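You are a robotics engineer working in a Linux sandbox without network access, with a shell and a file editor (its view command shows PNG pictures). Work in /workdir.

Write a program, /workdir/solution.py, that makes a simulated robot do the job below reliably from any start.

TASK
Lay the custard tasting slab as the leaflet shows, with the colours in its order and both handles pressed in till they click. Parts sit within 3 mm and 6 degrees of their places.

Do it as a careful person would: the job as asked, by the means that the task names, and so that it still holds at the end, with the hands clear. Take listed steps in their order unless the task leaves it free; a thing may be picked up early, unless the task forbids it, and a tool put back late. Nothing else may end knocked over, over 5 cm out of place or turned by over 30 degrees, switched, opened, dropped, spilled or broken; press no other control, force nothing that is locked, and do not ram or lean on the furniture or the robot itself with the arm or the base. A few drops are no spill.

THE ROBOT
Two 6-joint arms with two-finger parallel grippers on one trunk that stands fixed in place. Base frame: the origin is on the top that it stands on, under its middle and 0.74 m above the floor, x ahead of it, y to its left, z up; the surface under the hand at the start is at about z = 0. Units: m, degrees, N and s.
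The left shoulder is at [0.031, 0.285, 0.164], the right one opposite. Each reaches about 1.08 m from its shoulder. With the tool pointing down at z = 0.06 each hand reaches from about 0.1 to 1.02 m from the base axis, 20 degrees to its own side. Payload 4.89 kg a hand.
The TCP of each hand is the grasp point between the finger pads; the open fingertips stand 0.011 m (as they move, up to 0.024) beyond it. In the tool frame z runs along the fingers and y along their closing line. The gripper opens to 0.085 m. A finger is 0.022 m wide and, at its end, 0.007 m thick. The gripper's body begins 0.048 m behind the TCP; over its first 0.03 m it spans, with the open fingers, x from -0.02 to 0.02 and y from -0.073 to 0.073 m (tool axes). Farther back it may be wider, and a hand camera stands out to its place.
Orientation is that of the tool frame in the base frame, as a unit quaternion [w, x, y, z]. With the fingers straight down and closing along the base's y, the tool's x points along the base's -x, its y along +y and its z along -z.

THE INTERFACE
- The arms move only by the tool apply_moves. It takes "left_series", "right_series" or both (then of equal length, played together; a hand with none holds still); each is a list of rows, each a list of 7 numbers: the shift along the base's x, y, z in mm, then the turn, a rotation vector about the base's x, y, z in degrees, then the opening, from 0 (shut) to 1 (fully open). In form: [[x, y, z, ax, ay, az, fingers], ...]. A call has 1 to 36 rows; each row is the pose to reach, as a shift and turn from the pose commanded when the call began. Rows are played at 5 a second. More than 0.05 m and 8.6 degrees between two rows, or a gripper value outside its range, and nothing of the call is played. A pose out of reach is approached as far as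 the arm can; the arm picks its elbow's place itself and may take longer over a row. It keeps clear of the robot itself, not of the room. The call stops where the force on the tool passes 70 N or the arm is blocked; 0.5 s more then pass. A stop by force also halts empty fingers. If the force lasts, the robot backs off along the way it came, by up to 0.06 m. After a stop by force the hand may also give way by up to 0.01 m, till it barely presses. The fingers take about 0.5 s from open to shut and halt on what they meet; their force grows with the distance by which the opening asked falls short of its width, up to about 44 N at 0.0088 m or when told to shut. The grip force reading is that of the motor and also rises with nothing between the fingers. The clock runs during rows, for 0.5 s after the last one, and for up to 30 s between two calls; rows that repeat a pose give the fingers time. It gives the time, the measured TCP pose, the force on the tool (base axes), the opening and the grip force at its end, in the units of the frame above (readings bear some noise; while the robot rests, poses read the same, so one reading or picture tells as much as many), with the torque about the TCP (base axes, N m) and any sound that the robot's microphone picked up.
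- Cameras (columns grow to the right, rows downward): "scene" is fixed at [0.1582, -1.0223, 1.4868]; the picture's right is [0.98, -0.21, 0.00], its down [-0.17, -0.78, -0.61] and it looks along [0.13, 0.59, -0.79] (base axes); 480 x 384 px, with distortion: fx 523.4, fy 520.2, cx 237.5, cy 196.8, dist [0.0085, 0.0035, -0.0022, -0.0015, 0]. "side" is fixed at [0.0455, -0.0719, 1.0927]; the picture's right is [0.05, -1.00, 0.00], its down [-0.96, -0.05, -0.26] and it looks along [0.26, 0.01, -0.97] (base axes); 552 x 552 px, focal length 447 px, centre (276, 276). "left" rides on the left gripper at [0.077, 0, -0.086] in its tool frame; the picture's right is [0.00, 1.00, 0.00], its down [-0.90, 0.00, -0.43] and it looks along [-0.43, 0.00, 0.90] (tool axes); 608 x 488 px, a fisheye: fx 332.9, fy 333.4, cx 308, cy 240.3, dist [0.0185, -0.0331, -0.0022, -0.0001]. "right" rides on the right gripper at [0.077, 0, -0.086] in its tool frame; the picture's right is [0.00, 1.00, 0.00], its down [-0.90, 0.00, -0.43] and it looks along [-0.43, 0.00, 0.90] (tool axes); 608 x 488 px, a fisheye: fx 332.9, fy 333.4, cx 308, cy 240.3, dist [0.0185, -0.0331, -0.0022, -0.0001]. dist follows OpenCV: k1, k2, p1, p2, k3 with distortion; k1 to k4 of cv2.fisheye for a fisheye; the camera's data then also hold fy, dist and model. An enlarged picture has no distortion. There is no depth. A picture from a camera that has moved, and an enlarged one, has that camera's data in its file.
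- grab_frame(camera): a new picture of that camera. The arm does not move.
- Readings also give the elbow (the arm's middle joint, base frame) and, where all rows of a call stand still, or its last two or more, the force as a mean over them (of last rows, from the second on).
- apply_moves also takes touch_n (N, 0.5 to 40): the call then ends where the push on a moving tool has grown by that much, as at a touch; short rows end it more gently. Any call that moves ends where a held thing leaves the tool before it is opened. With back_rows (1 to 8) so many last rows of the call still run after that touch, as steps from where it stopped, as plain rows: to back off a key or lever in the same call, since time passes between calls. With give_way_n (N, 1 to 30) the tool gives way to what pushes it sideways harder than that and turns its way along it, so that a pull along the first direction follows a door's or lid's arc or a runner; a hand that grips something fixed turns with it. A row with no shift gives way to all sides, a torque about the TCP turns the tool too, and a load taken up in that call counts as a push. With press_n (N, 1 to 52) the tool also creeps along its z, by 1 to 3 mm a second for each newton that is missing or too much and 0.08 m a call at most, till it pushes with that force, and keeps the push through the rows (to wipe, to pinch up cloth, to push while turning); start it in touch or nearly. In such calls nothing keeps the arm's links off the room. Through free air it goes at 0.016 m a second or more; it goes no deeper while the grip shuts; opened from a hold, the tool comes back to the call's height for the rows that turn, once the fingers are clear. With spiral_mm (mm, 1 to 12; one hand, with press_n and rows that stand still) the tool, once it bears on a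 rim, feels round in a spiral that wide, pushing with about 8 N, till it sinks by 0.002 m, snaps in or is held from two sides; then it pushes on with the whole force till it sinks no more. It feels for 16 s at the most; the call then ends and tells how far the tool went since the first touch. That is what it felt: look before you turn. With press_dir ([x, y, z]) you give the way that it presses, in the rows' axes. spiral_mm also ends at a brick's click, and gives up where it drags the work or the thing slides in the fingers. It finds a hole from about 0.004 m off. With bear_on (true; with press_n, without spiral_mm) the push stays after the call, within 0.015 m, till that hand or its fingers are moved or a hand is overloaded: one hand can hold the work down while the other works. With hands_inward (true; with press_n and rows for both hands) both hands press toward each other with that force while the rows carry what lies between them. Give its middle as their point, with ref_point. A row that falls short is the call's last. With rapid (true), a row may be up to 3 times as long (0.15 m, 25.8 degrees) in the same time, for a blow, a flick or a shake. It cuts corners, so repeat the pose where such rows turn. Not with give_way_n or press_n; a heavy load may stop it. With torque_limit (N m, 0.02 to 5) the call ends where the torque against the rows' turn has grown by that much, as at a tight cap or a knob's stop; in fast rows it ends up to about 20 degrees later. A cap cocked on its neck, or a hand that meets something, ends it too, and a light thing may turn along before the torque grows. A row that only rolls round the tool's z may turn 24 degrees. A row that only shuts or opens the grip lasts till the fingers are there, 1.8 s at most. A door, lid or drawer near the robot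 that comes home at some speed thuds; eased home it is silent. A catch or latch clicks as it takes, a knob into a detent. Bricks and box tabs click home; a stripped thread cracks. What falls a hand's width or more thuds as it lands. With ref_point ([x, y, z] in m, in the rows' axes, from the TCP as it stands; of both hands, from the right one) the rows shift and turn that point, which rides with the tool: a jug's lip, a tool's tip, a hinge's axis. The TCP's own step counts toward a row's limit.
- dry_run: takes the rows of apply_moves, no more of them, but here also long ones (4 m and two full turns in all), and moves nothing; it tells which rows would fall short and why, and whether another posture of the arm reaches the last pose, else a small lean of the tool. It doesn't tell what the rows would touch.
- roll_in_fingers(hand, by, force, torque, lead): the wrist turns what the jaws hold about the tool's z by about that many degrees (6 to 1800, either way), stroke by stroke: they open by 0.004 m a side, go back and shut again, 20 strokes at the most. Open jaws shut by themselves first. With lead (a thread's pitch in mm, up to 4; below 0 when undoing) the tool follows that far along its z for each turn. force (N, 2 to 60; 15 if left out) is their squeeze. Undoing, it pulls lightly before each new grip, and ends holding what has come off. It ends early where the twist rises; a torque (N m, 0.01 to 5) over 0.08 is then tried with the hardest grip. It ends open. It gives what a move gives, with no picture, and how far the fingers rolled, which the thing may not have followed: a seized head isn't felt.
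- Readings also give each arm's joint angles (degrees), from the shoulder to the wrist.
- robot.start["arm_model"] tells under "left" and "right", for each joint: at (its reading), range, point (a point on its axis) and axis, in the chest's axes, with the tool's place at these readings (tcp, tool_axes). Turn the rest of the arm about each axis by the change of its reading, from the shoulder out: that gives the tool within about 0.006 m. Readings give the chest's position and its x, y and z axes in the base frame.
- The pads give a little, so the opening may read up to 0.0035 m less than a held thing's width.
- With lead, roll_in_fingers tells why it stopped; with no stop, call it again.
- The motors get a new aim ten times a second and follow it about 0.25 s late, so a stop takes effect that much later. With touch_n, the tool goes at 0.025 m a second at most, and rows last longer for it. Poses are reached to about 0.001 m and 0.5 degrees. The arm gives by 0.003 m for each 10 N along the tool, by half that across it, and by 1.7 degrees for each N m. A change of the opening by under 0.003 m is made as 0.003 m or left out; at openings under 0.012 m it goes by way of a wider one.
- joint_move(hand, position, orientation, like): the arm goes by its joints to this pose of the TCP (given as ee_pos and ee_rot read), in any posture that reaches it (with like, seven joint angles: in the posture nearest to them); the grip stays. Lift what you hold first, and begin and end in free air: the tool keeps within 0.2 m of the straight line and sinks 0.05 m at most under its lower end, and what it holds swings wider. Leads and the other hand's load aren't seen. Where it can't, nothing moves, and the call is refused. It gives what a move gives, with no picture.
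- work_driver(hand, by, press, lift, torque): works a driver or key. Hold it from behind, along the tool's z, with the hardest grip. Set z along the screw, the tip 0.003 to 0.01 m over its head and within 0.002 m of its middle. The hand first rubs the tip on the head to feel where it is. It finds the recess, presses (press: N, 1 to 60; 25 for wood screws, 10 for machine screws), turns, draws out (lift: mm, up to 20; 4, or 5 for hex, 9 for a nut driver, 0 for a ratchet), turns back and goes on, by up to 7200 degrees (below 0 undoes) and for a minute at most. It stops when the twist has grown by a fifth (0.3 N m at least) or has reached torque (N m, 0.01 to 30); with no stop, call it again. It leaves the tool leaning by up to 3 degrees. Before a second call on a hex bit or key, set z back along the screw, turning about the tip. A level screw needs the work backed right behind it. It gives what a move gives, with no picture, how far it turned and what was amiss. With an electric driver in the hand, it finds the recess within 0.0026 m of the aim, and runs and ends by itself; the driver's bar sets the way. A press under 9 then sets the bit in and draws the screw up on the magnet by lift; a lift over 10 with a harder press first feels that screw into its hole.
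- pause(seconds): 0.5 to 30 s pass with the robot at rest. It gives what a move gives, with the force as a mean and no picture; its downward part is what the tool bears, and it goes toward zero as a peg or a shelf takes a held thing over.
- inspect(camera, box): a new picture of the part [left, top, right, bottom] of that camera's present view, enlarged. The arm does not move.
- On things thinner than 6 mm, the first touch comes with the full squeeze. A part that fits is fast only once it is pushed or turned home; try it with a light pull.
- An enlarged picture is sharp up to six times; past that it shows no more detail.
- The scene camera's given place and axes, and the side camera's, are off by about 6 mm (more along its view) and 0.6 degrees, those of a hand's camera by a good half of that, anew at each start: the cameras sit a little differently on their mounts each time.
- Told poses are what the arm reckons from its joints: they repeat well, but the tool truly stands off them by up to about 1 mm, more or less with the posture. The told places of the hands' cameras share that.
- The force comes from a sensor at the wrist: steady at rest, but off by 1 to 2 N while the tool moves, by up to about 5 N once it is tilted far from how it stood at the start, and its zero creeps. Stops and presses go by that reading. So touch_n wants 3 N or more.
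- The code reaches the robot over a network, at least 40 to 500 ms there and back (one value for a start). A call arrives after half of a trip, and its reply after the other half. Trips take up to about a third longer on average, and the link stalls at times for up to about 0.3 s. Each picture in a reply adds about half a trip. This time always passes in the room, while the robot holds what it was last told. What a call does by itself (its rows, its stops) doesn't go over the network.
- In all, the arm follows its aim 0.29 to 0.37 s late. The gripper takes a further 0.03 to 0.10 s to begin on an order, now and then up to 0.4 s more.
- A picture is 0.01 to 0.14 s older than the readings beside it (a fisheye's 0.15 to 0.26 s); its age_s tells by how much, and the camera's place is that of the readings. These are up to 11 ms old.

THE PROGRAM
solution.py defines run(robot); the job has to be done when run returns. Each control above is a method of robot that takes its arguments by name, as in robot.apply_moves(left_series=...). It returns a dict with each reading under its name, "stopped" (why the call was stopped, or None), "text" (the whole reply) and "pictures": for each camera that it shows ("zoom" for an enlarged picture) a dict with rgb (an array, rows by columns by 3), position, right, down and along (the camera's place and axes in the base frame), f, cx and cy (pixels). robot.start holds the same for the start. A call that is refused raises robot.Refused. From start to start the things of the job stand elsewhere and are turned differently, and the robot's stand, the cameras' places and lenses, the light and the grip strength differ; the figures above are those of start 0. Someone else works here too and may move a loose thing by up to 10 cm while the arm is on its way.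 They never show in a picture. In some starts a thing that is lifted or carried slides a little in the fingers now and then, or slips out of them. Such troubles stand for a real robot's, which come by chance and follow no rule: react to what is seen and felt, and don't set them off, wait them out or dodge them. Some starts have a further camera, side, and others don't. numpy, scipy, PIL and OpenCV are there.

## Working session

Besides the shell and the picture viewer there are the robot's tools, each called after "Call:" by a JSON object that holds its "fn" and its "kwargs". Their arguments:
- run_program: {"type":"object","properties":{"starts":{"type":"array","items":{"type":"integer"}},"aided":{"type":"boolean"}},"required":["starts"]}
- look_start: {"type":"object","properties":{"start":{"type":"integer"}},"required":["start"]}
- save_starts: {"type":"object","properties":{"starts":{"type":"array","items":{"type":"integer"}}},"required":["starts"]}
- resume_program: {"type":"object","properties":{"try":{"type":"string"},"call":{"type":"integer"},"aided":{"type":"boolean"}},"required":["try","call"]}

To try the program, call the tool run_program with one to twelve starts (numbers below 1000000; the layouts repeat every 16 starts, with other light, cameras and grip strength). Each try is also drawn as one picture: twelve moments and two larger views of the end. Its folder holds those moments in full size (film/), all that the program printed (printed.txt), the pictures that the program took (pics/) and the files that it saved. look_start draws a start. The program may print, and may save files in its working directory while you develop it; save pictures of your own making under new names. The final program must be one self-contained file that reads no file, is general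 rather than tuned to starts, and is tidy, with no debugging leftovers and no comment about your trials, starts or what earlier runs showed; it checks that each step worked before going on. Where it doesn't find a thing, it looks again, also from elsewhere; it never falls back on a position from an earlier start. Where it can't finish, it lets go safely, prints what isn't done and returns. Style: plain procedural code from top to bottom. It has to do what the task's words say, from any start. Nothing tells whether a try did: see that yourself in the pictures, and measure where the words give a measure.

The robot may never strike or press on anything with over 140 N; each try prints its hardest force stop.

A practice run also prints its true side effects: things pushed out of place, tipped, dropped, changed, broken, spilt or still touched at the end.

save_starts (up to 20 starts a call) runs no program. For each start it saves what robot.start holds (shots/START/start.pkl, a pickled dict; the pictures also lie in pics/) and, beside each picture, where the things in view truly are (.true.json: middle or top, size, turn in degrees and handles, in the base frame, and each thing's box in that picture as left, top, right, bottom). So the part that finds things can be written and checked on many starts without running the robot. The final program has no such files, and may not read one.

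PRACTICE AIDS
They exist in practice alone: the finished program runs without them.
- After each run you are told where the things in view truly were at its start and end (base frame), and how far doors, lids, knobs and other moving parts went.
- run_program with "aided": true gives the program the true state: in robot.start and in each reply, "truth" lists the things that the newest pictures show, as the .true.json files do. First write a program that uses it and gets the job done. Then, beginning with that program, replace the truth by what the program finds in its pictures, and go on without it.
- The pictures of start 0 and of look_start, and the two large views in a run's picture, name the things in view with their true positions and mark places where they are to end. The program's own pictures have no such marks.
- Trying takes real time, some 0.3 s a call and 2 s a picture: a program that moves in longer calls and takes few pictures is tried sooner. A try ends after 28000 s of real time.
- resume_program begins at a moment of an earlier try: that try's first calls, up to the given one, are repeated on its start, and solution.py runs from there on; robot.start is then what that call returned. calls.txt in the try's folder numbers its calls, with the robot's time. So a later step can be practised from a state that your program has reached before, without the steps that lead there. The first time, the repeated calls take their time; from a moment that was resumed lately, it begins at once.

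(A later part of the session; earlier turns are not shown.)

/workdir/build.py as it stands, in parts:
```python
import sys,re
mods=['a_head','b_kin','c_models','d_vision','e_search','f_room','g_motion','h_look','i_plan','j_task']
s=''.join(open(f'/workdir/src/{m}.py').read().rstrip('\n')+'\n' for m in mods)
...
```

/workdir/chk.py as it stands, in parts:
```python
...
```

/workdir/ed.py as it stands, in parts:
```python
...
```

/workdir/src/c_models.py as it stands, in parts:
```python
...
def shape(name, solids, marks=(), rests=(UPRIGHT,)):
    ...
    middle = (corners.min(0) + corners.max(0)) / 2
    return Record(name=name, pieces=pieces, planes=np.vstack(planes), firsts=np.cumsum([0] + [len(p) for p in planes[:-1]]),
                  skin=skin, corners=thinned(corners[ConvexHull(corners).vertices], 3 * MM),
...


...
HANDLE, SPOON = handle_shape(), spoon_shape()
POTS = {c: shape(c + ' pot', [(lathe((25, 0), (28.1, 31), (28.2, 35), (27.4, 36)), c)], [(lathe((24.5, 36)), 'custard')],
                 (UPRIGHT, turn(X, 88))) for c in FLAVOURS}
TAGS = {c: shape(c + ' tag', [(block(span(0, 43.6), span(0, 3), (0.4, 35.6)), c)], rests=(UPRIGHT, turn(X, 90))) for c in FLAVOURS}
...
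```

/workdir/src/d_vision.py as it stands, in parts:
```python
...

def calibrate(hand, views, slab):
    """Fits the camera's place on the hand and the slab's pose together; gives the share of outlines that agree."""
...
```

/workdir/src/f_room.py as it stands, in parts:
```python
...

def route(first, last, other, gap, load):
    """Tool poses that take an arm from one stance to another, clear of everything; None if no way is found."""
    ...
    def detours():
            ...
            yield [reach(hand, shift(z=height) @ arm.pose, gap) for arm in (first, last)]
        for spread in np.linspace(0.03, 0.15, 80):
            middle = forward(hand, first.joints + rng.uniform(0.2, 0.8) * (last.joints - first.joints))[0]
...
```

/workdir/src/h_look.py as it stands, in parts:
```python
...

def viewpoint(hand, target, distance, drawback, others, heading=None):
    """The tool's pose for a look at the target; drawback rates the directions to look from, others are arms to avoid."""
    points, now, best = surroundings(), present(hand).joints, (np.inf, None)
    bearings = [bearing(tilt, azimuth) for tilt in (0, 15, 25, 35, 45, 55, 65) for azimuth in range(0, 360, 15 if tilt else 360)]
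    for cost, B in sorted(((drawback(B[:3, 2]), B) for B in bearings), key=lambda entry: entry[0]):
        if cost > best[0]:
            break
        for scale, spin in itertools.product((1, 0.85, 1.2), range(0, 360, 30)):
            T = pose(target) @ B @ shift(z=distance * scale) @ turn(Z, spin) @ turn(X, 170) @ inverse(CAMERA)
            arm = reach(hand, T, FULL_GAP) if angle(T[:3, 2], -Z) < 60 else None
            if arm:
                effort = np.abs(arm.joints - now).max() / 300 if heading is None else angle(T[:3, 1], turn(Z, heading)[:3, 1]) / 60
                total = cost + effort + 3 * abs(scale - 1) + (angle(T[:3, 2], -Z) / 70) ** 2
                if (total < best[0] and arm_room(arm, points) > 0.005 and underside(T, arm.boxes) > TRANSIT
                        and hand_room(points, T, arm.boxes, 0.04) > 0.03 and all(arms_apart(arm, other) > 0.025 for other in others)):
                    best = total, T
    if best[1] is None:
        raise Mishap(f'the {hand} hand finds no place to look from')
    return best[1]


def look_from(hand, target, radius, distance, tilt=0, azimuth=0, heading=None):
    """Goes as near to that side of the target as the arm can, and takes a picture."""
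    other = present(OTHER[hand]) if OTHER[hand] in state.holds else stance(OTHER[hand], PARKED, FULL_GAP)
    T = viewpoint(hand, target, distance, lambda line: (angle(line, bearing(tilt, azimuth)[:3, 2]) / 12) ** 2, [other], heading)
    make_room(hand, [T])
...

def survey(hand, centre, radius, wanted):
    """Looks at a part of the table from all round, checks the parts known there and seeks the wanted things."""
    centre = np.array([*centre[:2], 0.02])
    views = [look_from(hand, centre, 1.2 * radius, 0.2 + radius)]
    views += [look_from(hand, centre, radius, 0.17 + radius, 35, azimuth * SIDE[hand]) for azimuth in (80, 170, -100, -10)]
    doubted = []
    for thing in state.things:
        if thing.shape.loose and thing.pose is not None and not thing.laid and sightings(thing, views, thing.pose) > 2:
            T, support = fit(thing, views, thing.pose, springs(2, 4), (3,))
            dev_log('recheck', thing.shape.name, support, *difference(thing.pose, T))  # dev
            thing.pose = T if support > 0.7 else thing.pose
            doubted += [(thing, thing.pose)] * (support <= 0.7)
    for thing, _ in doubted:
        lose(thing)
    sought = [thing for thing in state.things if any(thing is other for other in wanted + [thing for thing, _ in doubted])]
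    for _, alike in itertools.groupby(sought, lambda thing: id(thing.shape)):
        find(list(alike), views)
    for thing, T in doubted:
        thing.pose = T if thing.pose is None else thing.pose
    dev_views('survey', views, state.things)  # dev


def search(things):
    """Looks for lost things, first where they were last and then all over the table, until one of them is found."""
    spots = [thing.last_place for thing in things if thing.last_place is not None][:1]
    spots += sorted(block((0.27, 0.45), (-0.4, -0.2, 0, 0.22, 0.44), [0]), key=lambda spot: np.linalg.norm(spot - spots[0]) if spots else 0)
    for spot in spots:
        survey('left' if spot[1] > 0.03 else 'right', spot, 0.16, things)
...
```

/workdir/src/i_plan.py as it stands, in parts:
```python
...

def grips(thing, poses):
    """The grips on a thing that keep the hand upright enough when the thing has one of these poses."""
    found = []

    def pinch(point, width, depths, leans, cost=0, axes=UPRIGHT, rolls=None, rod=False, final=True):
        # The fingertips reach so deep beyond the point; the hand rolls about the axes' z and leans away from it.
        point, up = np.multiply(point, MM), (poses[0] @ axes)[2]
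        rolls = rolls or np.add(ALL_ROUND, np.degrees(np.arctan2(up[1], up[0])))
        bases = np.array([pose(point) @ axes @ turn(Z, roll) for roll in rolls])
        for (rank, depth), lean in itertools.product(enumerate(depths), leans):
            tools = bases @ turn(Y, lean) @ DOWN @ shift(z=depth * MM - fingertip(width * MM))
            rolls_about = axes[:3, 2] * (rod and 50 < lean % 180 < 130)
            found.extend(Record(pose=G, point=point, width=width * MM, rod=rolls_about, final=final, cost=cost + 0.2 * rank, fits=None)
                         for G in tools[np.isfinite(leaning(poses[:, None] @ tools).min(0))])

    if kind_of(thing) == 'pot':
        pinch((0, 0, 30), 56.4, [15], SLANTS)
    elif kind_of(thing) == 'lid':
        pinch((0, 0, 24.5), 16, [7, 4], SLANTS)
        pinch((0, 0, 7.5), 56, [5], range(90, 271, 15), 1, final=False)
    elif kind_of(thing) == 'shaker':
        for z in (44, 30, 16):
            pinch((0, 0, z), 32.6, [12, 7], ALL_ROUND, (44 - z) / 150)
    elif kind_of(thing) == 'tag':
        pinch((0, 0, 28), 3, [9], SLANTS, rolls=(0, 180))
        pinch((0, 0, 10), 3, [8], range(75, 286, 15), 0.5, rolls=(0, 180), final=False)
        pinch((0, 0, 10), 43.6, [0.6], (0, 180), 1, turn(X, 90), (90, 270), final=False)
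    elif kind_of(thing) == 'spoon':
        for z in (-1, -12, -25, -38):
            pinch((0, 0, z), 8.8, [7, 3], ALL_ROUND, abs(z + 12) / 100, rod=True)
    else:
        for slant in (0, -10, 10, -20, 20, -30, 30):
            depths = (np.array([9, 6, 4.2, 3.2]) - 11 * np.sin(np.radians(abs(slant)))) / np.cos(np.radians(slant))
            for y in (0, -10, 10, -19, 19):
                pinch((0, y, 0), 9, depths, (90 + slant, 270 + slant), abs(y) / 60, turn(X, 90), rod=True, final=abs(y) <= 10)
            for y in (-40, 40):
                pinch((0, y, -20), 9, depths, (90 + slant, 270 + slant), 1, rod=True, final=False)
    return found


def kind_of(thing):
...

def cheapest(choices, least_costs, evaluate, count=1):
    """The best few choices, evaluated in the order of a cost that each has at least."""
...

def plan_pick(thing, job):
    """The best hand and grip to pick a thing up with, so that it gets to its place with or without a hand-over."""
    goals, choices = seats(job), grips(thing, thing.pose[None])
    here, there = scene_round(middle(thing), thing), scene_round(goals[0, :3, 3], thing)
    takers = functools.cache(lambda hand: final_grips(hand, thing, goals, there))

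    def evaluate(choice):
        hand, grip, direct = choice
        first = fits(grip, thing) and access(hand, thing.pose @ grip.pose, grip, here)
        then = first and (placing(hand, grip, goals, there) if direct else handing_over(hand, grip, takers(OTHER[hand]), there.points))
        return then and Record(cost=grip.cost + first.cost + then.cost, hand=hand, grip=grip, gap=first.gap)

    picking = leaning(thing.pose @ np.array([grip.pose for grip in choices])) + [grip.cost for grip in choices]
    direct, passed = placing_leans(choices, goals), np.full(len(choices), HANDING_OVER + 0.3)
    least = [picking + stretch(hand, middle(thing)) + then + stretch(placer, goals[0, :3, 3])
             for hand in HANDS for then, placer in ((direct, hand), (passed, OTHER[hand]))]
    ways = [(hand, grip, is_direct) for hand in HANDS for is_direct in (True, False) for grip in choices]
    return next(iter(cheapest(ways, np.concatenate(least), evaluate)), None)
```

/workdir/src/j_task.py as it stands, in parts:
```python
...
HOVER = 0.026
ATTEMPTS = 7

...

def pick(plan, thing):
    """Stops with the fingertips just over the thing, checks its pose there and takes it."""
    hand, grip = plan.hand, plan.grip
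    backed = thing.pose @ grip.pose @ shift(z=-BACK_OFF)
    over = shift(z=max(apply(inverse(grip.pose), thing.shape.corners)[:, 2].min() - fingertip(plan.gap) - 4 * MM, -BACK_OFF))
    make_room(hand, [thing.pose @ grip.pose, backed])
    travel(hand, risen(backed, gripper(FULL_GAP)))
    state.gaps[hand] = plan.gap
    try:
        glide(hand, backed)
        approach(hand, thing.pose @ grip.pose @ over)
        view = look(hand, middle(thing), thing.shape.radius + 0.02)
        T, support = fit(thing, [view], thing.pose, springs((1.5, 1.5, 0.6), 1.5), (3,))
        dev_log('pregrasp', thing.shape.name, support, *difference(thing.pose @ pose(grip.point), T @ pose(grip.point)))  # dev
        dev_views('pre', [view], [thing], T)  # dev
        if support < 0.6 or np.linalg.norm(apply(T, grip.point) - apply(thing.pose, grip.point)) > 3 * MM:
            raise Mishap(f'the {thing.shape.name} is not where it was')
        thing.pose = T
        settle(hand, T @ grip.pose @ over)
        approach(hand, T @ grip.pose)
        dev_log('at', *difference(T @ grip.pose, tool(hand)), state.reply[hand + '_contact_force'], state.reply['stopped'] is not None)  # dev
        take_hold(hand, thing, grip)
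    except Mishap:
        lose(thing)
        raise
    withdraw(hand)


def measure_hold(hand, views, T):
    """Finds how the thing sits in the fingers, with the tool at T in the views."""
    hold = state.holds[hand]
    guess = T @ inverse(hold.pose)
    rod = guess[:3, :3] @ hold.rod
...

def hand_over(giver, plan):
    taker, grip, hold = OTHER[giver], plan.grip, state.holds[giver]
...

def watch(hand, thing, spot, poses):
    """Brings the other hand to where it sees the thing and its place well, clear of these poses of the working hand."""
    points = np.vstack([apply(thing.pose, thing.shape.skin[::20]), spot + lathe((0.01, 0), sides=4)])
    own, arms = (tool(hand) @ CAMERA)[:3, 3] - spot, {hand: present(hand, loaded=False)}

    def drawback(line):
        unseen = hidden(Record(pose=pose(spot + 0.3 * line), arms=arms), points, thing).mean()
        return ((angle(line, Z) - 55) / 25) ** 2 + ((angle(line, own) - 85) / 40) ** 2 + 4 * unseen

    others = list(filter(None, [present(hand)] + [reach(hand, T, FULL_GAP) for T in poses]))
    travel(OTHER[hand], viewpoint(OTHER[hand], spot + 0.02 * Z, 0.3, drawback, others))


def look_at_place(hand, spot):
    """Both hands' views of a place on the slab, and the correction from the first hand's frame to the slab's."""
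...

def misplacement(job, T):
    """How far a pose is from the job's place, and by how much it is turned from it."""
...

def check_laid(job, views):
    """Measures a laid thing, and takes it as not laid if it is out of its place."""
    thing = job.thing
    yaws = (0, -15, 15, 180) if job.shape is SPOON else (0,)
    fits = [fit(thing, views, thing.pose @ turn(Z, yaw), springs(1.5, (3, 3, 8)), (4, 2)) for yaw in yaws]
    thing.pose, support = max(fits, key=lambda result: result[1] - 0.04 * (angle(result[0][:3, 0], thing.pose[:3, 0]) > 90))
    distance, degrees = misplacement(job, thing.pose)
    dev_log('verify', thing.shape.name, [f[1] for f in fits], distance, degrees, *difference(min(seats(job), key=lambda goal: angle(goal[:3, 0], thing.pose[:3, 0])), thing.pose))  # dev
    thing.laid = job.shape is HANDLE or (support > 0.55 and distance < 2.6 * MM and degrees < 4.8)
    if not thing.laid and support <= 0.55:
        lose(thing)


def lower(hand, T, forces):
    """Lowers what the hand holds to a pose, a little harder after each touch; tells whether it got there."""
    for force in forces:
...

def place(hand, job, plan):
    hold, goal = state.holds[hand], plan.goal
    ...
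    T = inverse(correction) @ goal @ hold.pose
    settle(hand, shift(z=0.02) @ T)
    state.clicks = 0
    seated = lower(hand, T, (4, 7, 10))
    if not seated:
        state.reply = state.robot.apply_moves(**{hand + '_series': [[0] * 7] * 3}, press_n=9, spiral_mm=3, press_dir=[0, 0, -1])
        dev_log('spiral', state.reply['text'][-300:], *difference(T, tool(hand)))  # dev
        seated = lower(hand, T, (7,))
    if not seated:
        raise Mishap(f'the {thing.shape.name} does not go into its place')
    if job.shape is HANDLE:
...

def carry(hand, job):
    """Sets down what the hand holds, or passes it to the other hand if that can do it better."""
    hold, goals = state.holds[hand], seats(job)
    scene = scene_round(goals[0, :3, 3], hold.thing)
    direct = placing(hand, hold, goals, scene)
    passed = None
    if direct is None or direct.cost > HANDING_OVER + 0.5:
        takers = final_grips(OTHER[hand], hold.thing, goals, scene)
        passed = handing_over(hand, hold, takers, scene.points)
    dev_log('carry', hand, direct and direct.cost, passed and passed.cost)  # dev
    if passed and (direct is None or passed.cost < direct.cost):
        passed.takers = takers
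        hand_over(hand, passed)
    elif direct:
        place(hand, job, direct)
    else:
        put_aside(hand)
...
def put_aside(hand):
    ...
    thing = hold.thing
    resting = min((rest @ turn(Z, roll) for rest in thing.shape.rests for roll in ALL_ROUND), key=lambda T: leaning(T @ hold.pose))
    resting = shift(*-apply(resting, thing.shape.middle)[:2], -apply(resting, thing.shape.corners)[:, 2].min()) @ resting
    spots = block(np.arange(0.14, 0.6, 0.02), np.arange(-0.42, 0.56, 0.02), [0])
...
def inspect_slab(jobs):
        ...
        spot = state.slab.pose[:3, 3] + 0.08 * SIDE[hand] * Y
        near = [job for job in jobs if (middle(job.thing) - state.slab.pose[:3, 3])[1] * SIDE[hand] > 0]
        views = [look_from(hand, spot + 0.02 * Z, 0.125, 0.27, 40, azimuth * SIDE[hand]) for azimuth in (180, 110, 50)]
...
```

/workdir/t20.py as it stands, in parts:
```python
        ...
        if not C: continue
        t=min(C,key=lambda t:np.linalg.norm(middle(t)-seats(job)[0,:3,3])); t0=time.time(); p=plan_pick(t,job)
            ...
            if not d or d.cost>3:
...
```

```bash
cd /workdir; export OMP_NUM_THREADS=1 OPENBLAS_NUM_THREADS=1; cat > e2.py <<'E'
from ed import *
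sub('c_models',"""POTS = {c: shape(c + ' pot', [(lathe((25, 0), (28.1, 31), (28.2, 35), (27.4, 36)), c)], [(lathe((24.5, 36)), 'custard')],
                 (UPRIGHT, turn(X, 88))) for c in FLAVOURS}""",
"""POTS = {c: shape(c + ' pot', [(lathe((23.1, 0), (25.5, 1.9), (27, 35)), c), (lathe((27.3, 33.5), (28.05, 35), (28.05, 36)), c)],
                 [(lathe((24.5, 36)), 'custard')], (UPRIGHT, turn(X, 86), turn(X, 180))) for c in FLAVOURS}""")
# ---- search
redef('e_search','find','''
def print_upward(views, T):
    """A tag's pose, turned over if its print shows in the lower half."""
    band = block(np.arange(-14, 14, 0.5), [0], np.arange(4, 12, 0.5))
    busy = np.zeros(2)
    for view, half in itertools.product(views, range(2)):
        facing = unit(view.pose[:3, 3] - T[:3, 3]) @ T[:3, 1]
        points = apply(T, (band * (1, 1, 1 - 2 * half) + (0, 1.5 * np.sign(facing), 18)) * MM)
        level = np.log(sample(view.light, project(view, points).reshape(56, 16, 2), cv2.BORDER_REPLICATE).mean(2) + 0.003)
        busy[half] += facing ** 2 * np.median(np.abs(level[2:] + level[:-2] - 2 * level[1:-1]))
    dev_log('print', busy[1] / busy[0])  # dev
    return T @ shift(z=0.036) @ turn(Y, 180) if busy[1] > 1.15 * busy[0] else T


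def find(things, views):
    """Looks in the views for things of one shape and gives poses to those that it finds."""
    thing, form = things[0], things[0].shape
    clues, found = [colour_clues(view, thing) for view in views], []
    guesses = likely_poses(form, views, clues, len(things) + 2)
    for guess in guesses if form.loose else guesses + [T @ turn(Z, 180) for T in guesses]:
        T, support = fit(thing, views, guess, *((springs(5, 12), (8, 3)) if form.loose else (ON_TABLE, (40, 24, 8) if form is not SLAB else (24, 8))))
        if form is SPOON and 0.55 < support < 0.8:
            T, support = best_fit(thing, views, [T @ turn(Z, roll) for roll in (0, -35, 35, -70, 70)], springs(2, 8), (3,))
        colour = colour_score(form, views, clues, T[None])[0]
        if support > (0.7 if form.loose else 0.55) and colour > 0.28 and sightings(thing, views, T) >= min(2, len(views)):
            found.append((support * (1 + colour), T))
    for _, T in sorted(found, key=lambda entry: -entry[0]):
        missing = [thing for thing in things if thing.pose is None]
        if missing and not (form.loose and clashes(form, T)):
            missing[0].pose = print_upward(views, T) if form.kind == 'tag' else T
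''')
sub('d_vision','''def calibrate(''','''def best_fit(thing, views, guesses, *settings):
    return max((fit(thing, views, guess, *settings) for guess in guesses), key=lambda result: result[1])


def calibrate(''')
sub('c_models',"return Record(name=name, pieces=pieces,","return Record(name=name, kind=name.split()[-1], pieces=pieces,")
# ---- routes and viewpoints
sub('f_room','def route(first, last, other, gap, load):','def route(first, last, other, gap, load, tries=80):')
sub('f_room','np.linspace(0.03, 0.15, 80)','np.linspace(0.03, 0.15, tries)')
redef('h_look','viewpoint','''
def viewpoint(hand, target, distance, drawback, others, heading=None):
    """The tool's pose for a look at the target; drawback rates the directions to look from.

    Others are stances of the other arm to keep clear of; the first is the one that it has meanwhile.
    """
    points, now, best = surroundings(), stance(hand, present(hand).joints, FULL_GAP), (np.inf, None)
    bearings = [bearing(tilt, azimuth) for tilt in (0, 15, 25, 35, 45, 55, 65) for azimuth in range(0, 360, 15 if tilt else 360)]
    for cost, B in sorted(((drawback(B[:3, 2]), B) for B in bearings), key=lambda entry: entry[0]):
        choices = []
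        for scale, spin in itertools.product((1, 0.85, 1.2), range(0, 360, 30)) if cost < best[0] else ():
            T = pose(target) @ B @ shift(z=distance * scale) @ turn(Z, spin) @ turn(X, 170) @ inverse(CAMERA)
            arm = reach(hand, T, FULL_GAP) if angle(T[:3, 2], -Z) < 60 else None
            if arm:
                effort = np.abs(arm.joints - now.joints).max() / 300 if heading is None else angle(T[:3, 1], turn(Z, heading)[:3, 1]) / 60
                choices.append((cost + effort + 3 * abs(scale - 1) + (angle(T[:3, 2], -Z) / 70) ** 2, arm))
        for total, arm in sorted(choices, key=lambda entry: entry[0]):
            if (total < best[0] and arm_room(arm, points) > 0.005 and underside(arm.pose, arm.boxes) > TRANSIT
                    and hand_room(points, arm.pose, arm.boxes, 0.04) > 0.03 and all(arms_apart(arm, other) > 0.025 for other in others)):
                total += 4 * (route(now, arm, others[0], FULL_GAP, None, tries=0) is None)
                best = min(best, (total, arm.pose), key=lambda entry: entry[0])
    if best[1] is None:
        raise Mishap(f'the {hand} hand finds no place to look from')
    return best[1]
''')
redef('h_look','survey','''
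def survey(hand, centre, radius, wanted):
    """Looks at a part of the table from all round, checks the things known there and seeks the wanted ones."""
    centre = np.array([*centre[:2], 0.02])
    views = [look_from(hand, centre, 1.2 * radius, 0.2 + radius)]
    views += [look_from(hand, centre, radius, 0.17 + radius, 35, azimuth * SIDE[hand]) for azimuth in (80, 170, -100, -10)]
    doubted = []
    for thing in [thing for thing in state.things if thing.pose is not None and not thing.laid]:
        if thing.shape.kind == 'board' and np.linalg.norm(middle(thing) - centre) < 0.25:
            T, support = fit(thing, views, thing.pose, ON_TABLE, (12, 4))
        elif thing.shape.loose and sightings(thing, views, thing.pose) > 2:
            T, support = fit(thing, views, thing.pose, springs(2, 4), (4,))
        else:
            continue
        dev_log('recheck', thing.shape.name, support, *difference(thing.pose, T))  # dev
        if support > (0.7 if thing.shape.loose else 0.55):
            thing.pose = T
        else:
            doubted.append((thing, thing.pose))
            lose(thing)
    sought = [thing for thing in state.things if any(thing is other for other in wanted + [thing for thing, _ in doubted])]
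    for _, alike in itertools.groupby(sought, lambda thing: id(thing.shape)):
        find(list(alike), views)
    for thing, T in doubted:
        thing.pose = T if thing.pose is None and not (thing.shape.loose and clashes(thing.shape, T)) else thing.pose
    dev_views('survey', views, state.things)  # dev
''')
# ---- planning
redef('i_plan','grips','''
def grips(thing, poses):
    """The grips on a thing that keep the hand upright enough when the thing has one of these poses."""
    found, kind = [], thing.shape.kind

    def pinch(point, width, depths, leans, cost=0, axes=UPRIGHT, rolls=None, rod=False, final=True):
        # The fingertips reach so deep beyond the point; the hand rolls about the axes' z and leans away from it.
        point, up = np.multiply(point, MM), (poses[0] @ axes)[2]
        rolls = rolls or np.add(ALL_ROUND, np.degrees(np.arctan2(up[1], up[0])))
        bases = np.array([pose(point) @ axes @ turn(Z, roll) for roll in rolls])
        for (rank, depth), lean in itertools.product(enumerate(depths), leans):
            tools = bases @ turn(Y, lean) @ DOWN @ shift(z=depth * MM - fingertip(width * MM))
            rolls_about = axes[:3, 2] * (rod and 50 < lean % 180 < 130)
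            found.extend(Record(pose=G, point=point, width=width * MM, rod=rolls_about, final=final, cost=cost + 0.2 * rank,
                                shallow=kind == 'tag' and depth < 3, fits=None)
                         for G in tools[np.isfinite(leaning(poses[:, None] @ tools).min(0))])

    if kind == 'pot':
        pinch((0, 0, 30), 56.2, [15], SLANTS)
        pinch((0, 0, 12), 52.5, [10], range(60, 301, 15), 1, final=False)
    elif kind == 'lid':
        pinch((0, 0, 24.5), 16, [7, 4], SLANTS)
        pinch((0, 0, 7.5), 56, [5, 2], ALL_ROUND, 1, final=False)
    elif kind == 'shaker':
        for z in (44, 30, 16):
            pinch((0, 0, z), 32.6, [12, 7], ALL_ROUND, (44 - z) / 150)
    elif kind == 'tag':
        for x in (0, -13, 13):
            pinch((x, 0, 28), 3, [9, 4], SLANTS, abs(x) / 25, rolls=(0, 180))
            pinch((x, 0, 10), 3, [8, 3], range(60, 301, 15), 0.5, rolls=(0, 180), final=False)
            pinch((x, 0, 18), 35.2, [7, 3, 1, 0], (0, 180), 1.3, turn(X, 90), (0, 180), final=False)
        for z in (18, 11, 25):
            pinch((0, 0, z), 43.6, [7, 3, 1, 0], (0, 180), 1 + abs(z - 18) / 50, turn(X, 90), (90, 270), final=False)
    elif kind == 'spoon':
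        for z in (-1, -12, -25, -31, -44):
            pinch((0, 0, z), 8.8, [7, 3], ALL_ROUND, abs(z + 12) / 100, rod=True)
    else:
        for slant in (0, -10, 10, -20, 20, -30, 30):
            depths = (np.array([9, 6, 4.2, 3.2]) - 11 * np.sin(np.radians(abs(slant)))) / np.cos(np.radians(slant))
            for y in (0, -10, 10, -19, 19):
                pinch((0, y, 0), 9, depths, (90 + slant, 270 + slant), abs(y) / 60, turn(X, 90), rod=True, final=abs(y) <= 10)
            for y in (-40, 40):
                pinch((0, y, -20), 9, depths, (90 + slant, 270 + slant), 1, rod=True, final=False)
    return found
''')
redef('i_plan','kind_of','')
redef('i_plan','cheapest','''
def cheapest(choices, least_costs, evaluate, enough=20):
    """Nearly the best of the choices, which are evaluated in the order of a cost that each has at least."""
    found = []
    for index in np.argsort(least_costs):
        if least_costs[index] >= min((choice.cost for choice in found), default=np.inf) - 0.15 or len(found) == enough:
            break
        found += filter(None, [evaluate(choices[index])])
    return min(found, key=lambda choice: choice.cost, default=None)
''')
redef('i_plan','placing','''
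def destination(thing, job):
    """What stands round the job's place, its seats, and the grips with which the thing might be set down there."""
    goals = seats(job)
    there = scene_round(goals[0, :3, 3], thing)
    there.goals, there.grips = goals, [grip for grip in grips(thing, goals[:1]) if grip.final]
    there.least_costs = placing_leans(there.grips, goals) + [grip.cost for grip in there.grips]
    return there


def placing(hand, grip, there):
    """The best way to set a thing down with a grip."""
    def evaluate(goal):
        way = access(hand, goal @ grip.pose, grip, there)
        return way and Record(cost=way.cost, gap=way.gap, goal=goal)

    least = leaning(there.goals @ grip.pose) + stretch(hand, there.goals[0, :3, 3])
    return cheapest(there.goals, least, evaluate) if grip.final else None
''')
redef('i_plan','final_grips','')
redef('i_plan','meeting','''
def meeting_poses(giver, held, grip):
    """Poses in the air for a thing that one hand holds and the other is to take."""
    a, b = held.pose[:3, 2], grip.pose[:3, 2]
    between = pose(axes=np.array([unit(cross(b - a, a + b)), unit(b - a), unit(a + b)]).T)
    for x, y, yaw, pitch in itertools.product((0.24, 0.31), (0, -0.08, 0.08), (0, -25, 25), (0, -20, 20)):
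        yield shift(x, y, 0.16) @ turn(Y, pitch) @ turn(Z, yaw + 180 * (giver == 'right')) @ DOWN @ inverse(between)


def can_meet(giver, held, grip, T, points):
    arms = [reach(hand, T @ G @ shift(z=-back), FULL_GAP if back else width) for back in (0, 0.1)
            for hand, G, width in ((giver, held.pose, held.width), (OTHER[giver], grip.pose, grip.width))]
    return (all(arms) and max(np.abs(arms[k].joints - arms[k + 2].joints).max() for k in (0, 1)) < 50
            and all(arm_room(arm, points) > 0.01 and hand_room(points, arm.pose, arm.boxes, 0.03) > 0.02 for arm in arms)
            and arms_apart(*arms[:2]) > 2 * MM)
''')
redef('i_plan','handing_over','''
def handing_over(giver, held, thing, there, near=None):
    """The best way to pass a thing to the other hand; with near, just where it is and with a grip much like that one."""
    def evaluate(grip):
        room = min(hands_apart(held.pose, gripper(a), grip.pose, gripper(b))
                   for a, b in ((held.width, openings(grip)[0]), (openings(held)[1], grip.width)))
        way = room > 3 * MM and fits(grip, thing) and placing(OTHER[giver], grip, there)
        for T in () if not way else [thing.pose] if near else meeting_poses(giver, held, grip):
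            if can_meet(giver, held, grip, T, there.points):
                return Record(cost=HANDING_OVER + grip.cost + way.cost + (3 * MM / room) ** 2, grip=grip, pose=T)
        return None

    poses = np.array([grip.pose for grip in there.grips])
    suited = np.abs(poses[:, :3, 2] @ held.pose[:3, 2]) < np.cos(np.radians(55))
    if near:
        suited &= (poses[:, :3, :3] * near.pose[:3, :3]).sum(1).min(1) > np.cos(np.radians(35))
    pads = box_points(np.eye(4), gripper(there.grips[0].width)[[0, 4]], LATTICE)[0][::3]
    pads = pads @ poses[suited, :3, :3].transpose(0, 2, 1) + poses[suited, None, :3, 3]
    rooms = np.zeros(len(poses))
    rooms[suited] = box_distances(pads.reshape(-1, 3), held.pose, gripper(held.width)).reshape(pads.shape[:2]).min(1)
    least = HANDING_OVER + there.least_costs + stretch(OTHER[giver], there.goals[0, :3, 3]) + (3 * MM / np.maximum(rooms, MM)) ** 2
    return cheapest(there.grips, np.where(rooms > 3 * MM, least, np.inf), evaluate, 5)
''')
redef('i_plan','plan_pick','''
def plan_pick(thing, job):
    """The best hand and grip to pick a thing up with, so that it gets to its place with or without a hand-over."""
    choices, here, there = grips(thing, thing.pose[None]), scene_round(middle(thing), thing), destination(thing, job)

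    def evaluate(choice):
        hand, grip, direct = choice
        first = fits(grip, thing) and access(hand, thing.pose @ grip.pose, grip, here)
        then = first and (placing(hand, grip, there) if direct else handing_over(hand, grip, thing, there))
        return then and Record(cost=grip.cost + first.cost + then.cost, hand=hand, grip=grip, gap=first.gap)

    if not choices:
        return None
    picking = leaning(thing.pose @ np.array([grip.pose for grip in choices])) + [grip.cost for grip in choices]
    direct, passed = placing_leans(choices, there.goals), np.full(len(choices), HANDING_OVER + 0.3)
    least = [picking + stretch(hand, middle(thing)) + then + stretch(placer, there.goals[0, :3, 3])
             for hand in HANDS for then, placer in ((direct, hand), (passed, OTHER[hand]))]
    ways = [(hand, grip, is_direct) for hand in HANDS for is_direct in (True, False) for grip in choices]
    return cheapest(ways, np.concatenate(least), evaluate)
''')
# ---- task
sub('j_task','ATTEMPTS = 7','ATTEMPTS = 10')
redef('j_task','pick','''
def pick(plan, thing):
    """Stops with the fingertips just over the thing, checks its pose there and takes it."""
    hand, grip = plan.hand, plan.grip
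    backed = thing.pose @ grip.pose @ shift(z=-BACK_OFF)
    over = shift(z=max(apply(inverse(grip.pose), thing.shape.corners)[:, 2].min() - fingertip(plan.gap) - 4 * MM, -BACK_OFF))
    make_room(hand, [thing.pose @ grip.pose, backed])
    travel(hand, risen(backed, gripper(FULL_GAP)))
    state.gaps[hand] = plan.gap
    try:
        glide(hand, backed)
        approach(hand, thing.pose @ grip.pose @ over)
        view = look(hand, middle(thing), thing.shape.radius + 0.02)
        T, support = max((fit(thing, [view], thing.pose, springs((loose, loose, 0.6), (1.5, 1.5, loose)), reaches)
                          for loose, reaches in ((1.5, (3,)), (5, (9, 3)))), key=lambda result: result[1])
        dev_log('pregrasp', thing.shape.name, support, *difference(thing.pose @ pose(grip.point), T @ pose(grip.point)))  # dev
        dev_views('pre', [view], [thing], T)  # dev
        if support < 0.68 or np.linalg.norm(apply(T, grip.point) - apply(thing.pose, grip.point)) > 4 * MM:
            raise Mishap(f'the {thing.shape.name} is not where it was')
        thing.pose = T
        settle(hand, T @ grip.pose @ over)
        approach(hand, T @ grip.pose)
        if grip.shallow:
            set_fingers(hand, grip.width + 4 * MM)
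            glide(hand, tool(hand) @ shift(z=5 * MM), 0.002, touch_n=3.5)
        dev_log('at', *difference(T @ grip.pose, tool(hand)), state.reply[hand + '_contact_force'], state.reply['stopped'] is not None)  # dev
        take_hold(hand, thing, grip)
    except Mishap:
        lose(thing)
        raise
    withdraw(hand)
''')
redef('j_task','hand_over','''
def hand_over(giver, plan, there):
    taker, hold = OTHER[giver], state.holds[giver]
    thing = hold.thing
    make_room(giver, [plan.pose @ hold.pose])
    travel(giver, plan.pose @ hold.pose)
    travel(taker, thing.pose @ plan.grip.pose @ shift(z=-0.1))
    measure_hold(giver, [look(hand, middle(thing), thing.shape.radius + 0.015) for hand in HANDS], tool(giver))
    plan = handing_over(giver, hold, thing, there, near=plan.grip)
    if plan is None:
        raise Mishap(f'the {thing.shape.name} has shifted in the hand')
    state.gaps[taker] = openings(plan.grip)[0]
    glide(taker, thing.pose @ plan.grip.pose @ shift(z=-0.07))
    approach(taker, thing.pose @ plan.grip.pose)
    take_hold(taker, thing, plan.grip)
    release(giver, openings(hold)[1])
    glide(giver, tool(giver) @ shift(z=-0.1), 0.012)
''')
redef('j_task','watch','''
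def watch(hand, thing, spot, poses):
    """Brings the other hand to where it sees the thing and its place from the side, clear of these poses of the working hand."""
    points = np.vstack([apply(thing.pose, thing.shape.skin[::20]), spot + lathe((0.01, 0), sides=4)])
    own, arms = (tool(hand) @ CAMERA)[:3, 3] - spot, {hand: present(hand, loaded=False)}

    def drawback(line):
        unseen = hidden(Record(pose=pose(spot + 0.3 * line), arms=arms), points, thing).mean()
        return (((angle(line, Z) - 55) / 25) ** 2 + ((angle(line, own) - 85) / 50) ** 2 + 3 * unseen
                + 8 * max(0, 0.6 - abs(line @ tool(hand)[:3, 1])) ** 2)

    others = list(filter(None, [present(hand)] + [reach(hand, T, FULL_GAP) for T in poses]))
    travel(OTHER[hand], viewpoint(OTHER[hand], spot + 0.02 * Z, 0.3, drawback, others))
''')
redef('j_task','misplacement','')
redef('j_task','check_laid','''
def check_laid(job, views):
    """Measures a laid thing, and takes it as not laid if it is out of its place."""
    thing = job.thing
    seat = min(seats(job), key=lambda goal: angle(goal[:3, 0], thing.pose[:3, 0]))
    guesses = [thing.pose] + [seat @ turn(Z, yaw) for yaw in ((0, -15, 15, 180) if job.shape is SPOON else (0,))]
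    results = [fit(thing, views, guess, springs(1.5, (3, 3, 8)), (4, 2)) for guess in guesses]
    thing.pose, support = max(results, key=lambda result: result[1] - 0.04 * (angle(result[0][:3, 0], thing.pose[:3, 0]) > 90))
    distance = np.linalg.norm(middle(thing) - apply(seat, job.shape.middle))
    degrees = angle(thing.pose[:3, 2], seat[:3, 2]) if job.yaws is ALL_ROUND else np.linalg.norm(difference(thing.pose, seat)[1])
    dev_log('verify', thing.shape.name, [f[1] for f in results], distance, degrees, *difference(seat, thing.pose))  # dev
    thing.laid = job.shape is HANDLE or (support > 0.55 and distance < 2.6 * MM and degrees < 4.6)
    if not thing.laid and support <= 0.55:
        lose(thing)
''')
sub('j_task','''def place(hand, job, plan):''','''def insert(hand, T):
    """Lowers what the hand holds into its place, trying again a little to each side if it lands on the rim."""
    sideways = unit(T[:3, 1] * (1, 1, 0))
    for along, across in ((0, 0), (1.3, 0), (-1.3, 0), (0, 1.3), (0, -1.3), (2.6, 0), (-2.6, 0)):
        settle(hand, pose((along * cross(sideways, Z) + across * sideways + 20 * Z) * MM) @ T)
        if lower(hand, T, (4, 7, 10)):
            return True
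    return False


def place(hand, job, plan):''')
sub('j_task','''    settle(hand, shift(z=0.02) @ T)
    state.clicks = 0
    seated = lower(hand, T, (4, 7, 10))
    if not seated:
        state.reply = state.robot.apply_moves(**{hand + '_series': [[0] * 7] * 3}, press_n=9, spiral_mm=3, press_dir=[0, 0, -1])
        dev_log('spiral', state.reply['text'][-300:], *difference(T, tool(hand)))  # dev
        seated = lower(hand, T, (7,))
    if not seated:
''','''    state.clicks = 0
    if not insert(hand, T):
''')
redef('j_task','carry','''
def carry(hand, job):
    """Sets down what the hand holds, or passes it to the other hand if that can do it better."""
    hold = state.holds[hand]
    there = destination(hold.thing, job)
    direct = placing(hand, hold, there)
    passed = None if direct and direct.cost < HANDING_OVER + 0.5 else handing_over(hand, hold, hold.thing, there)
    dev_log('carry', hand, direct and direct.cost, passed and passed.cost)  # dev
    if passed and (direct is None or passed.cost < direct.cost):
        hand_over(hand, passed, there)
    elif direct:
        place(hand, job, direct)
    else:
        put_aside(hand)
        raise Mishap(f'the {hold.thing.shape.name} cannot be laid as it is held')
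''')
sub('j_task','''    resting = min((rest @ turn(Z, roll) for rest in thing.shape.rests for roll in ALL_ROUND), key=lambda T: leaning(T @ hold.pose))
''','''    ways = [(leaning(T @ hold.pose), T) for rest in thing.shape.rests for T in (rest, rest @ turn(Z, 180))]
    resting = min([*ways, (5, DOWN @ inverse(hold.pose) * (1, 1, 1, 0) + np.diag([0, 0, 0, 1]))], key=lambda way: way[0])[1]
''')
sub('j_task',"        near = [job for job in jobs if (middle","        near = [job for job in jobs if job.shape.kind != 'pot' and (middle")
E
python e2.py && python - <<'E'
from ed import *
sub('j_task','''    resting = min([*ways, (5, DOWN @ inverse(hold.pose) * (1, 1, 1, 0) + np.diag([0, 0, 0, 1]))], key=lambda way: way[0])[1]
''','''    resting = min([*ways, (5, DOWN @ inverse(hold.pose))], key=lambda way: way[0])[1]
''')
E
python build.py && python chk.py; cat t20.py | head -40; cat t8.py
```

```text
1734 lines
unused {'run'}
from t9 import *
import dev
def jobs():
    J=[Record(shape=HANDLE,place=shift(x*MM,0,.036),yaws=(0,180)) for x in HANDLE_XS]
    J+=[Record(shape=POTS[c],place=shift(x*MM,POT_Y*MM,-.008),yaws=ALL_ROUND) for c,x in zip(FLAVOURS,POT_XS)]
    J+=[Record(shape=LID,place=shift(x*MM,POT_Y*MM,.022),yaws=ALL_ROUND) for x in POT_XS]
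    J+=[Record(shape=TAGS[c],place=shift(x*MM,SLOT_Y*MM,-.009),yaws=(0,180)) for c,x in zip(FLAVOURS,POT_XS)]
    J+=[Record(shape=SHAKER,place=shift(0,BACK_Y*MM,-.009),yaws=ALL_ROUND)]
    J+=[Record(shape=SPOON,place=shift(x*MM,BACK_Y*MM,.039),yaws=(0,)) for x in SPOON_XS]
    return J
def world(s):
    V=restore(s); state.slab=Record(shape=SLAB,pose=cal[s,'left'][1]); lf=Record(shape=LEAFLET,pose=None); find_leaflet(lf,V[12])
    state.things+=[state.slab,lf]+[Record(shape=POST,pose=shift(.06,y)) for y in (.42,-.42)]
    state.walls=np.array([table_edge(V[13:17],np.array([(.45,y,0) for y in np.linspace(.3,.58,12)]),X)-.04,table_edge(V[13:17],np.array([(x,.45,0) for x in np.linspace(.2,.55,12)]),Y)])
    for t in state.things: t.laid=False
def desc(T): return 't%02d r%02d'%(angle(T[:3,2],-Z),abs(90-angle(T[:3,1],Z)))
if __name__=='__main__':
  for s in [int(a) for a in sys.argv[1:]] or STARTS:
    world(s); print('start',s,state.walls.round(3)); out=[]
    for job in jobs():
        C=[t for t in state.things if t.shape is job.shape and not t.laid and t.pose is not None]
        if not C: continue
        t=min(C,key=lambda t:np.linalg.norm(middle(t)-seats(job)[0,:3,3])); t0=time.time(); p=plan_pick(t,job)
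        if p is None: print('  NONE',t.shape.name,middle(t).round(3),'%.1fs'%(time.time()-t0))
        else:
            sc=scene_round(seats(job)[0,:3,3],t); d=placing(p.hand,p.grip,seats(job),sc)
            txt='%s %s %.1f %s g%d %s'%(t.shape.name,p.hand[0],p.cost,(p.grip.point*1e3).round()[1:],round((p.gap-p.grip.width)*1e3),desc(t.pose@p.grip.pose))
            if d: txt+=' > %s %.1f'%(desc(d.goal@p.grip.pose),d.cost)
            if not d or d.cost>3:
                h=handing_over(p.hand,p.grip,final_grips(OTHER[p.hand],t,seats(job),sc),sc.points)
                txt+=' HO %s %s'%((h.grip.point*1e3).round()[1:],desc(seats(job)[0]@h.grip.pose)) if h else ' noHO'
            if p.cost>1.6 or time.time()-t0>3: print('  ',txt,'%.1fs'%(time.time()-t0),flush=True)
        t.pose=seats(job)[0]; t.laid=True
from t7 import *
import dev
_fit=dev.fit; LOG=[]
def lfit(thing,views,*a,**k):
    r=_fit(thing,views,*a,**k); LOG.append((r[1],r[0])); return r
dev.fit=lfit
if __name__=='__main__':
  R={}
  for s in [int(a) for a in sys.argv[1:]] or STARTS:
    V=setup(s); t0=time.time(); line=''
    state.things=[Record(shape=POST,pose=shift(.06,y),hand='x') for y in (.42,-.42)]+[Record(shape=SLAB,pose=cal[s,'left'][1],hand='x')]
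    for h,shapes in (('right',[(BOARDS['right'],1),(HANDLE,2),(SPOON,4)]+[(TAGS[c],1) for c in FLAVOURS]),('left',[(BOARDS['left'],1)]+[(POTS[c],1) for c in FLAVOURS]+[(LID,4),(SHAKER,1)])):
        W=[v for v in V if v.hand==h and v.tag in('board','wide')]
        for sh,n in shapes:
            T=[Record(shape=sh,pose=None,hand=h) for _ in range(n)]; state.things+=T; LOG.clear(); find(T,W)
            got=[t.pose for t in T if t.pose is not None]
            rest=[q for q,P in LOG if all(np.linalg.norm(apply(P,sh.middle)-apply(g,sh.middle))>.018 for g in got)]
            line+=' %s%s[%s|%s]'%('!!!' if len(got)<n else '',sh.name[:2]+sh.name[-1],' '.join('%02d'%(q*100) for q,P in LOG if any(P is g for g in got)),'%02d'%(100*max(rest)) if rest else '')
    print(s,'%.0fs'%(time.time()-t0),line,flush=True)
    R[s]=[(t.shape.name,t.hand,t.pose) for t in state.things[3:]]
    cv2.imwrite(f'v/r{s}.png',draw(V[4],state.things,dot=.6)); cv2.imwrite(f'v/l{s}.png',draw(V[13],state.things,dot=.6))
  pickle.dump(R,open('found.pkl','wb'))
```

```bash
cd /workdir; export OMP_NUM_THREADS=1 OPENBLAS_NUM_THREADS=1; python - <<'E'
s=open('t20.py').read()
s=s.replace("sc=scene_round(seats(job)[0,:3,3],t); d=placing(p.hand,p.grip,seats(job),sc)","sc=destination(t,job); d=placing(p.hand,p.grip,sc)").replace("handing_over(p.hand,p.grip,final_grips(OTHER[p.hand],t,seats(job),sc),sc.points)","handing_over(p.hand,p.grip,t,sc)")
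open('t20.py','w').write(s)
E
cat > t33.py <<'E'
exec(open('t23.py').read())
for f,x,at in (('runs/013_start57/079_survey_slab.pkl',115,(0.456,-0.369)),('runs/013_start51/084_survey_slab.pkl',58,(0.45,-0.29)),('runs/013_start53/052_survey_slab.pkl',-35,(0.229,-0.131))):
    d,V,_=loadp(f)
    thing=min((t for t in state.things if t.shape.loose and t.pose is not None),key=lambda t:np.linalg.norm(middle(t)[:2]-at))
    job=[j for j in list_jobs(FLAVOURS) if j.shape is thing.shape and abs(j.place[0,3]-x*MM)<1e-6][0]
    t0=time.time(); p=plan_pick(thing,job); print(thing.shape.name,p and (p.hand,p.cost,p.grip.point,p.grip.width,p.grip.shallow),time.time()-t0)
    for t in state.things:
        if t.shape.kind=='tag' and sightings(t,V,t.pose)>2: print(t.shape.name,t.pose[2,:3].round(2)); print_upward(V,t.pose)
E
(python t8.py > t8.out 2>&1 &) ; python t33.py; python t20.py 33 19 21 23 30
```

```text
spoon ('right', np.float64(5.675297440880984), array([ 0.   ,  0.   , -0.025]), 0.0088, False) 5.590672492980957
spoon ('right', np.float64(5.486513386762138), array([ 0.   ,  0.   , -0.025]), 0.0088, False) 5.520291090011597
brown tag ('right', np.float64(6.290769797172253), array([0.013, 0.   , 0.018]), 0.0352, True) 0.3669259548187256
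brown tag [ 0.23  0.97 -0.  ]
   log print 15.956
pink tag [0. 0. 1.]
   log print 0.275
green tag [-0.   -0.02  1.  ]
   log print 0.273
start 33 [0.638 0.735]
   handle r 4.5 [-19.   0.] g16 t10 r00 HO [10.  0.] t10 r00 0.9s
   handle r 4.5 [19.  0.] g16 t11 r00 HO [-10.   0.] t00 r00 1.3s
   spoon r 4.0 [  0. -25.] g16 t00 r00 HO [ 0. -1.] t00 r00 1.2s
   spoon r 4.1 [  0. -25.] g16 t00 r00 HO [ 0. -1.] t00 r00 1.0s
   spoon r 4.1 [  0. -25.] g16 t00 r00 HO [ 0. -1.] t00 r00 0.7s
   spoon r 4.2 [  0. -25.] g16 t00 r00 HO [ 0. -1.] t00 r00 0.7s
start 19 [0.665 0.73 ]
   handle r 4.7 [-40. -20.] g16 t06 r00 HO [0. 0.] t10 r00 1.4s
   handle r 4.7 [19.  0.] g16 t10 r00 HO [-10.   0.] t10 r00 1.5s
   shaker l 2.9 [ 0. 44.] g16 t44 r00 > t45 r00 1.5 0.5s
   spoon r 4.0 [  0. -25.] g16 t00 r00 HO [ 0. -1.] t00 r00 1.0s
   spoon r 4.1 [  0. -25.] g16 t00 r00 HO [ 0. -1.] t00 r00 0.8s
   spoon r 4.2 [  0. -25.] g16 t01 r00 HO [ 0. -1.] t00 r00 0.9s
   spoon r 4.3 [  0. -25.] g16 t00 r00 HO [ 0. -1.] t00 r00 1.1s
start 21 [0.66  0.734]
   handle r 4.5 [19.  0.] g16 t00 r00 HO [-10.   0.] t19 r00 1.4s
   handle r 5.2 [19.  0.] g16 t20 r00 HO [-10.   0.] t00 r00 1.6s
   spoon r 4.1 [  0. -25.] g16 t00 r00 HO [ 0. -1.] t00 r00 1.5s
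   spoon r 4.1 [  0. -25.] g16 t00 r00 HO [ 0. -1.] t00 r00 0.9s
   spoon r 4.2 [  0. -25.] g16 t00 r00 HO [ 0. -1.] t00 r00 1.0s
   spoon r 4.2 [  0. -25.] g16 t00 r00 HO [ 0. -1.] t00 r00 1.1s
start 23 [0.66  0.735]
   handle r 4.6 [-19.   0.] g16 t09 r00 HO [10.  0.] t10 r00 1.3s
   handle l 5.2 [ 40. -20.] g16 t01 r00 HO [0. 0.] t10 r00 0.7s
   spoon r 4.2 [  0. -25.] g16 t00 r00 HO [ 0. -1.] t00 r00 1.6s
   spoon r 4.2 [  0. -25.] g16 t00 r00 HO [ 0. -1.] t00 r00 1.1s
   spoon r 4.1 [  0. -25.] g16 t00 r00 HO [ 0. -1.] t00 r00 0.8s
   spoon r 4.3 [  0. -25.] g16 t00 r00 HO [ 0. -1.] t00 r00 1.0s
start 30 [0.655 0.73 ]
   handle r 5.0 [-40. -20.] g16 t07 r00 HO [0. 0.] t10 r00 2.2s
   handle l 6.8 [ 40. -20.] g16 t16 r14 HO [0. 0.] t00 r00 2.5s
   spoon r 4.3 [  0. -25.] g16 t00 r00 HO [ 0. -1.] t00 r00 2.4s
   spoon r 4.3 [  0. -25.] g16 t00 r00 HO [ 0. -1.] t00 r00 1.8s
   spoon r 4.2 [  0. -25.] g16 t00 r00 HO [ 0. -1.] t00 r00 1.9s
   spoon r 4.2 [  0. -25.] g16 t00 r00 HO [ 0. -1.] t00 r00 2.3s
```

```bash
cd /workdir; export OMP_NUM_THREADS=1 OPENBLAS_NUM_THREADS=1; cat > t33.py <<'E'
exec(open('t23.py').read())
def desc(T): return 't%02d r%02d'%(angle(T[:3,2],-Z),abs(90-angle(T[:3,1],Z)))
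for f,x,at in (('runs/013_start57/079_survey_slab.pkl',115,(0.456,-0.369)),('runs/013_start51/084_survey_slab.pkl',58,(0.45,-0.29))):
    d,V,_=loadp(f)
    thing=min((t for t in state.things if t.shape.loose and t.pose is not None),key=lambda t:np.linalg.norm(middle(t)[:2]-at))
    job=[j for j in list_jobs(FLAVOURS) if j.shape is thing.shape and abs(j.place[0,3]-x*MM)<1e-6][0]
    p=plan_pick(thing,job); there=destination(thing,job); here=scene_round(middle(thing),thing)
    h=handing_over(p.hand,p.grip,thing,there)
    print(desc(thing.pose@p.grip.pose),access(p.hand,thing.pose@p.grip.pose,p.grip,here),p.grip.cost,h.cost,h.grip.point,desc(there.goals[0]@h.grip.pose),placing('left',h.grip,there).cost, h.pose[:3,3])
    for g in grips(thing,thing.pose[None]):
        if abs(g.point[2]+.025)<1e-4 and leaning(thing.pose@g.pose)<0.05 and g.cost<.2:
            a=access('right',thing.pose@g.pose,g,here); h=handing_over('right',g,thing,there); print('   ',desc(thing.pose@g.pose),fits(g,thing),a,h and h.cost)
E
python t33.py; grep -v print t8.out; grep print t8.out | awk '{print $3}' | sort -n | tail -5
```

```text
t29 r00 namespace(cost=np.float64(1.316803889254771), gap=0.024800000000000003) 0.33 4.028493551626212 [ 0.     0.    -0.001] t30 r00 1.0154391980314328 [0.24 0.   0.16]
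    t00 r00 True None 3.4191039532286718
    t00 r00 True None 3.4191039532286718
t29 r00 namespace(cost=np.float64(1.1766847557758993), gap=0.024800000000000003) 0.33 3.9798286309862387 [ 0.     0.    -0.001] t29 r00 0.9684345796728382 [0.24 0.   0.16]
    t00 r00 True None 3.3884681529252525
    t00 r00 True None 3.3884681529252525
Traceback (most recent call last):
  File "/workdir/t8.py", line 15, in <module>
    T=[Record(shape=sh,pose=None,hand=h) for _ in range(n)]; state.things+=T; LOG.clear(); find(T,W)
                                                                                           ~~~~^^^^^
  File "e_search", line 173, in find
  File "e_search", line 53, in colour_clues
AttributeError: 'types.SimpleNamespace' object has no attribute 'last_place'
```

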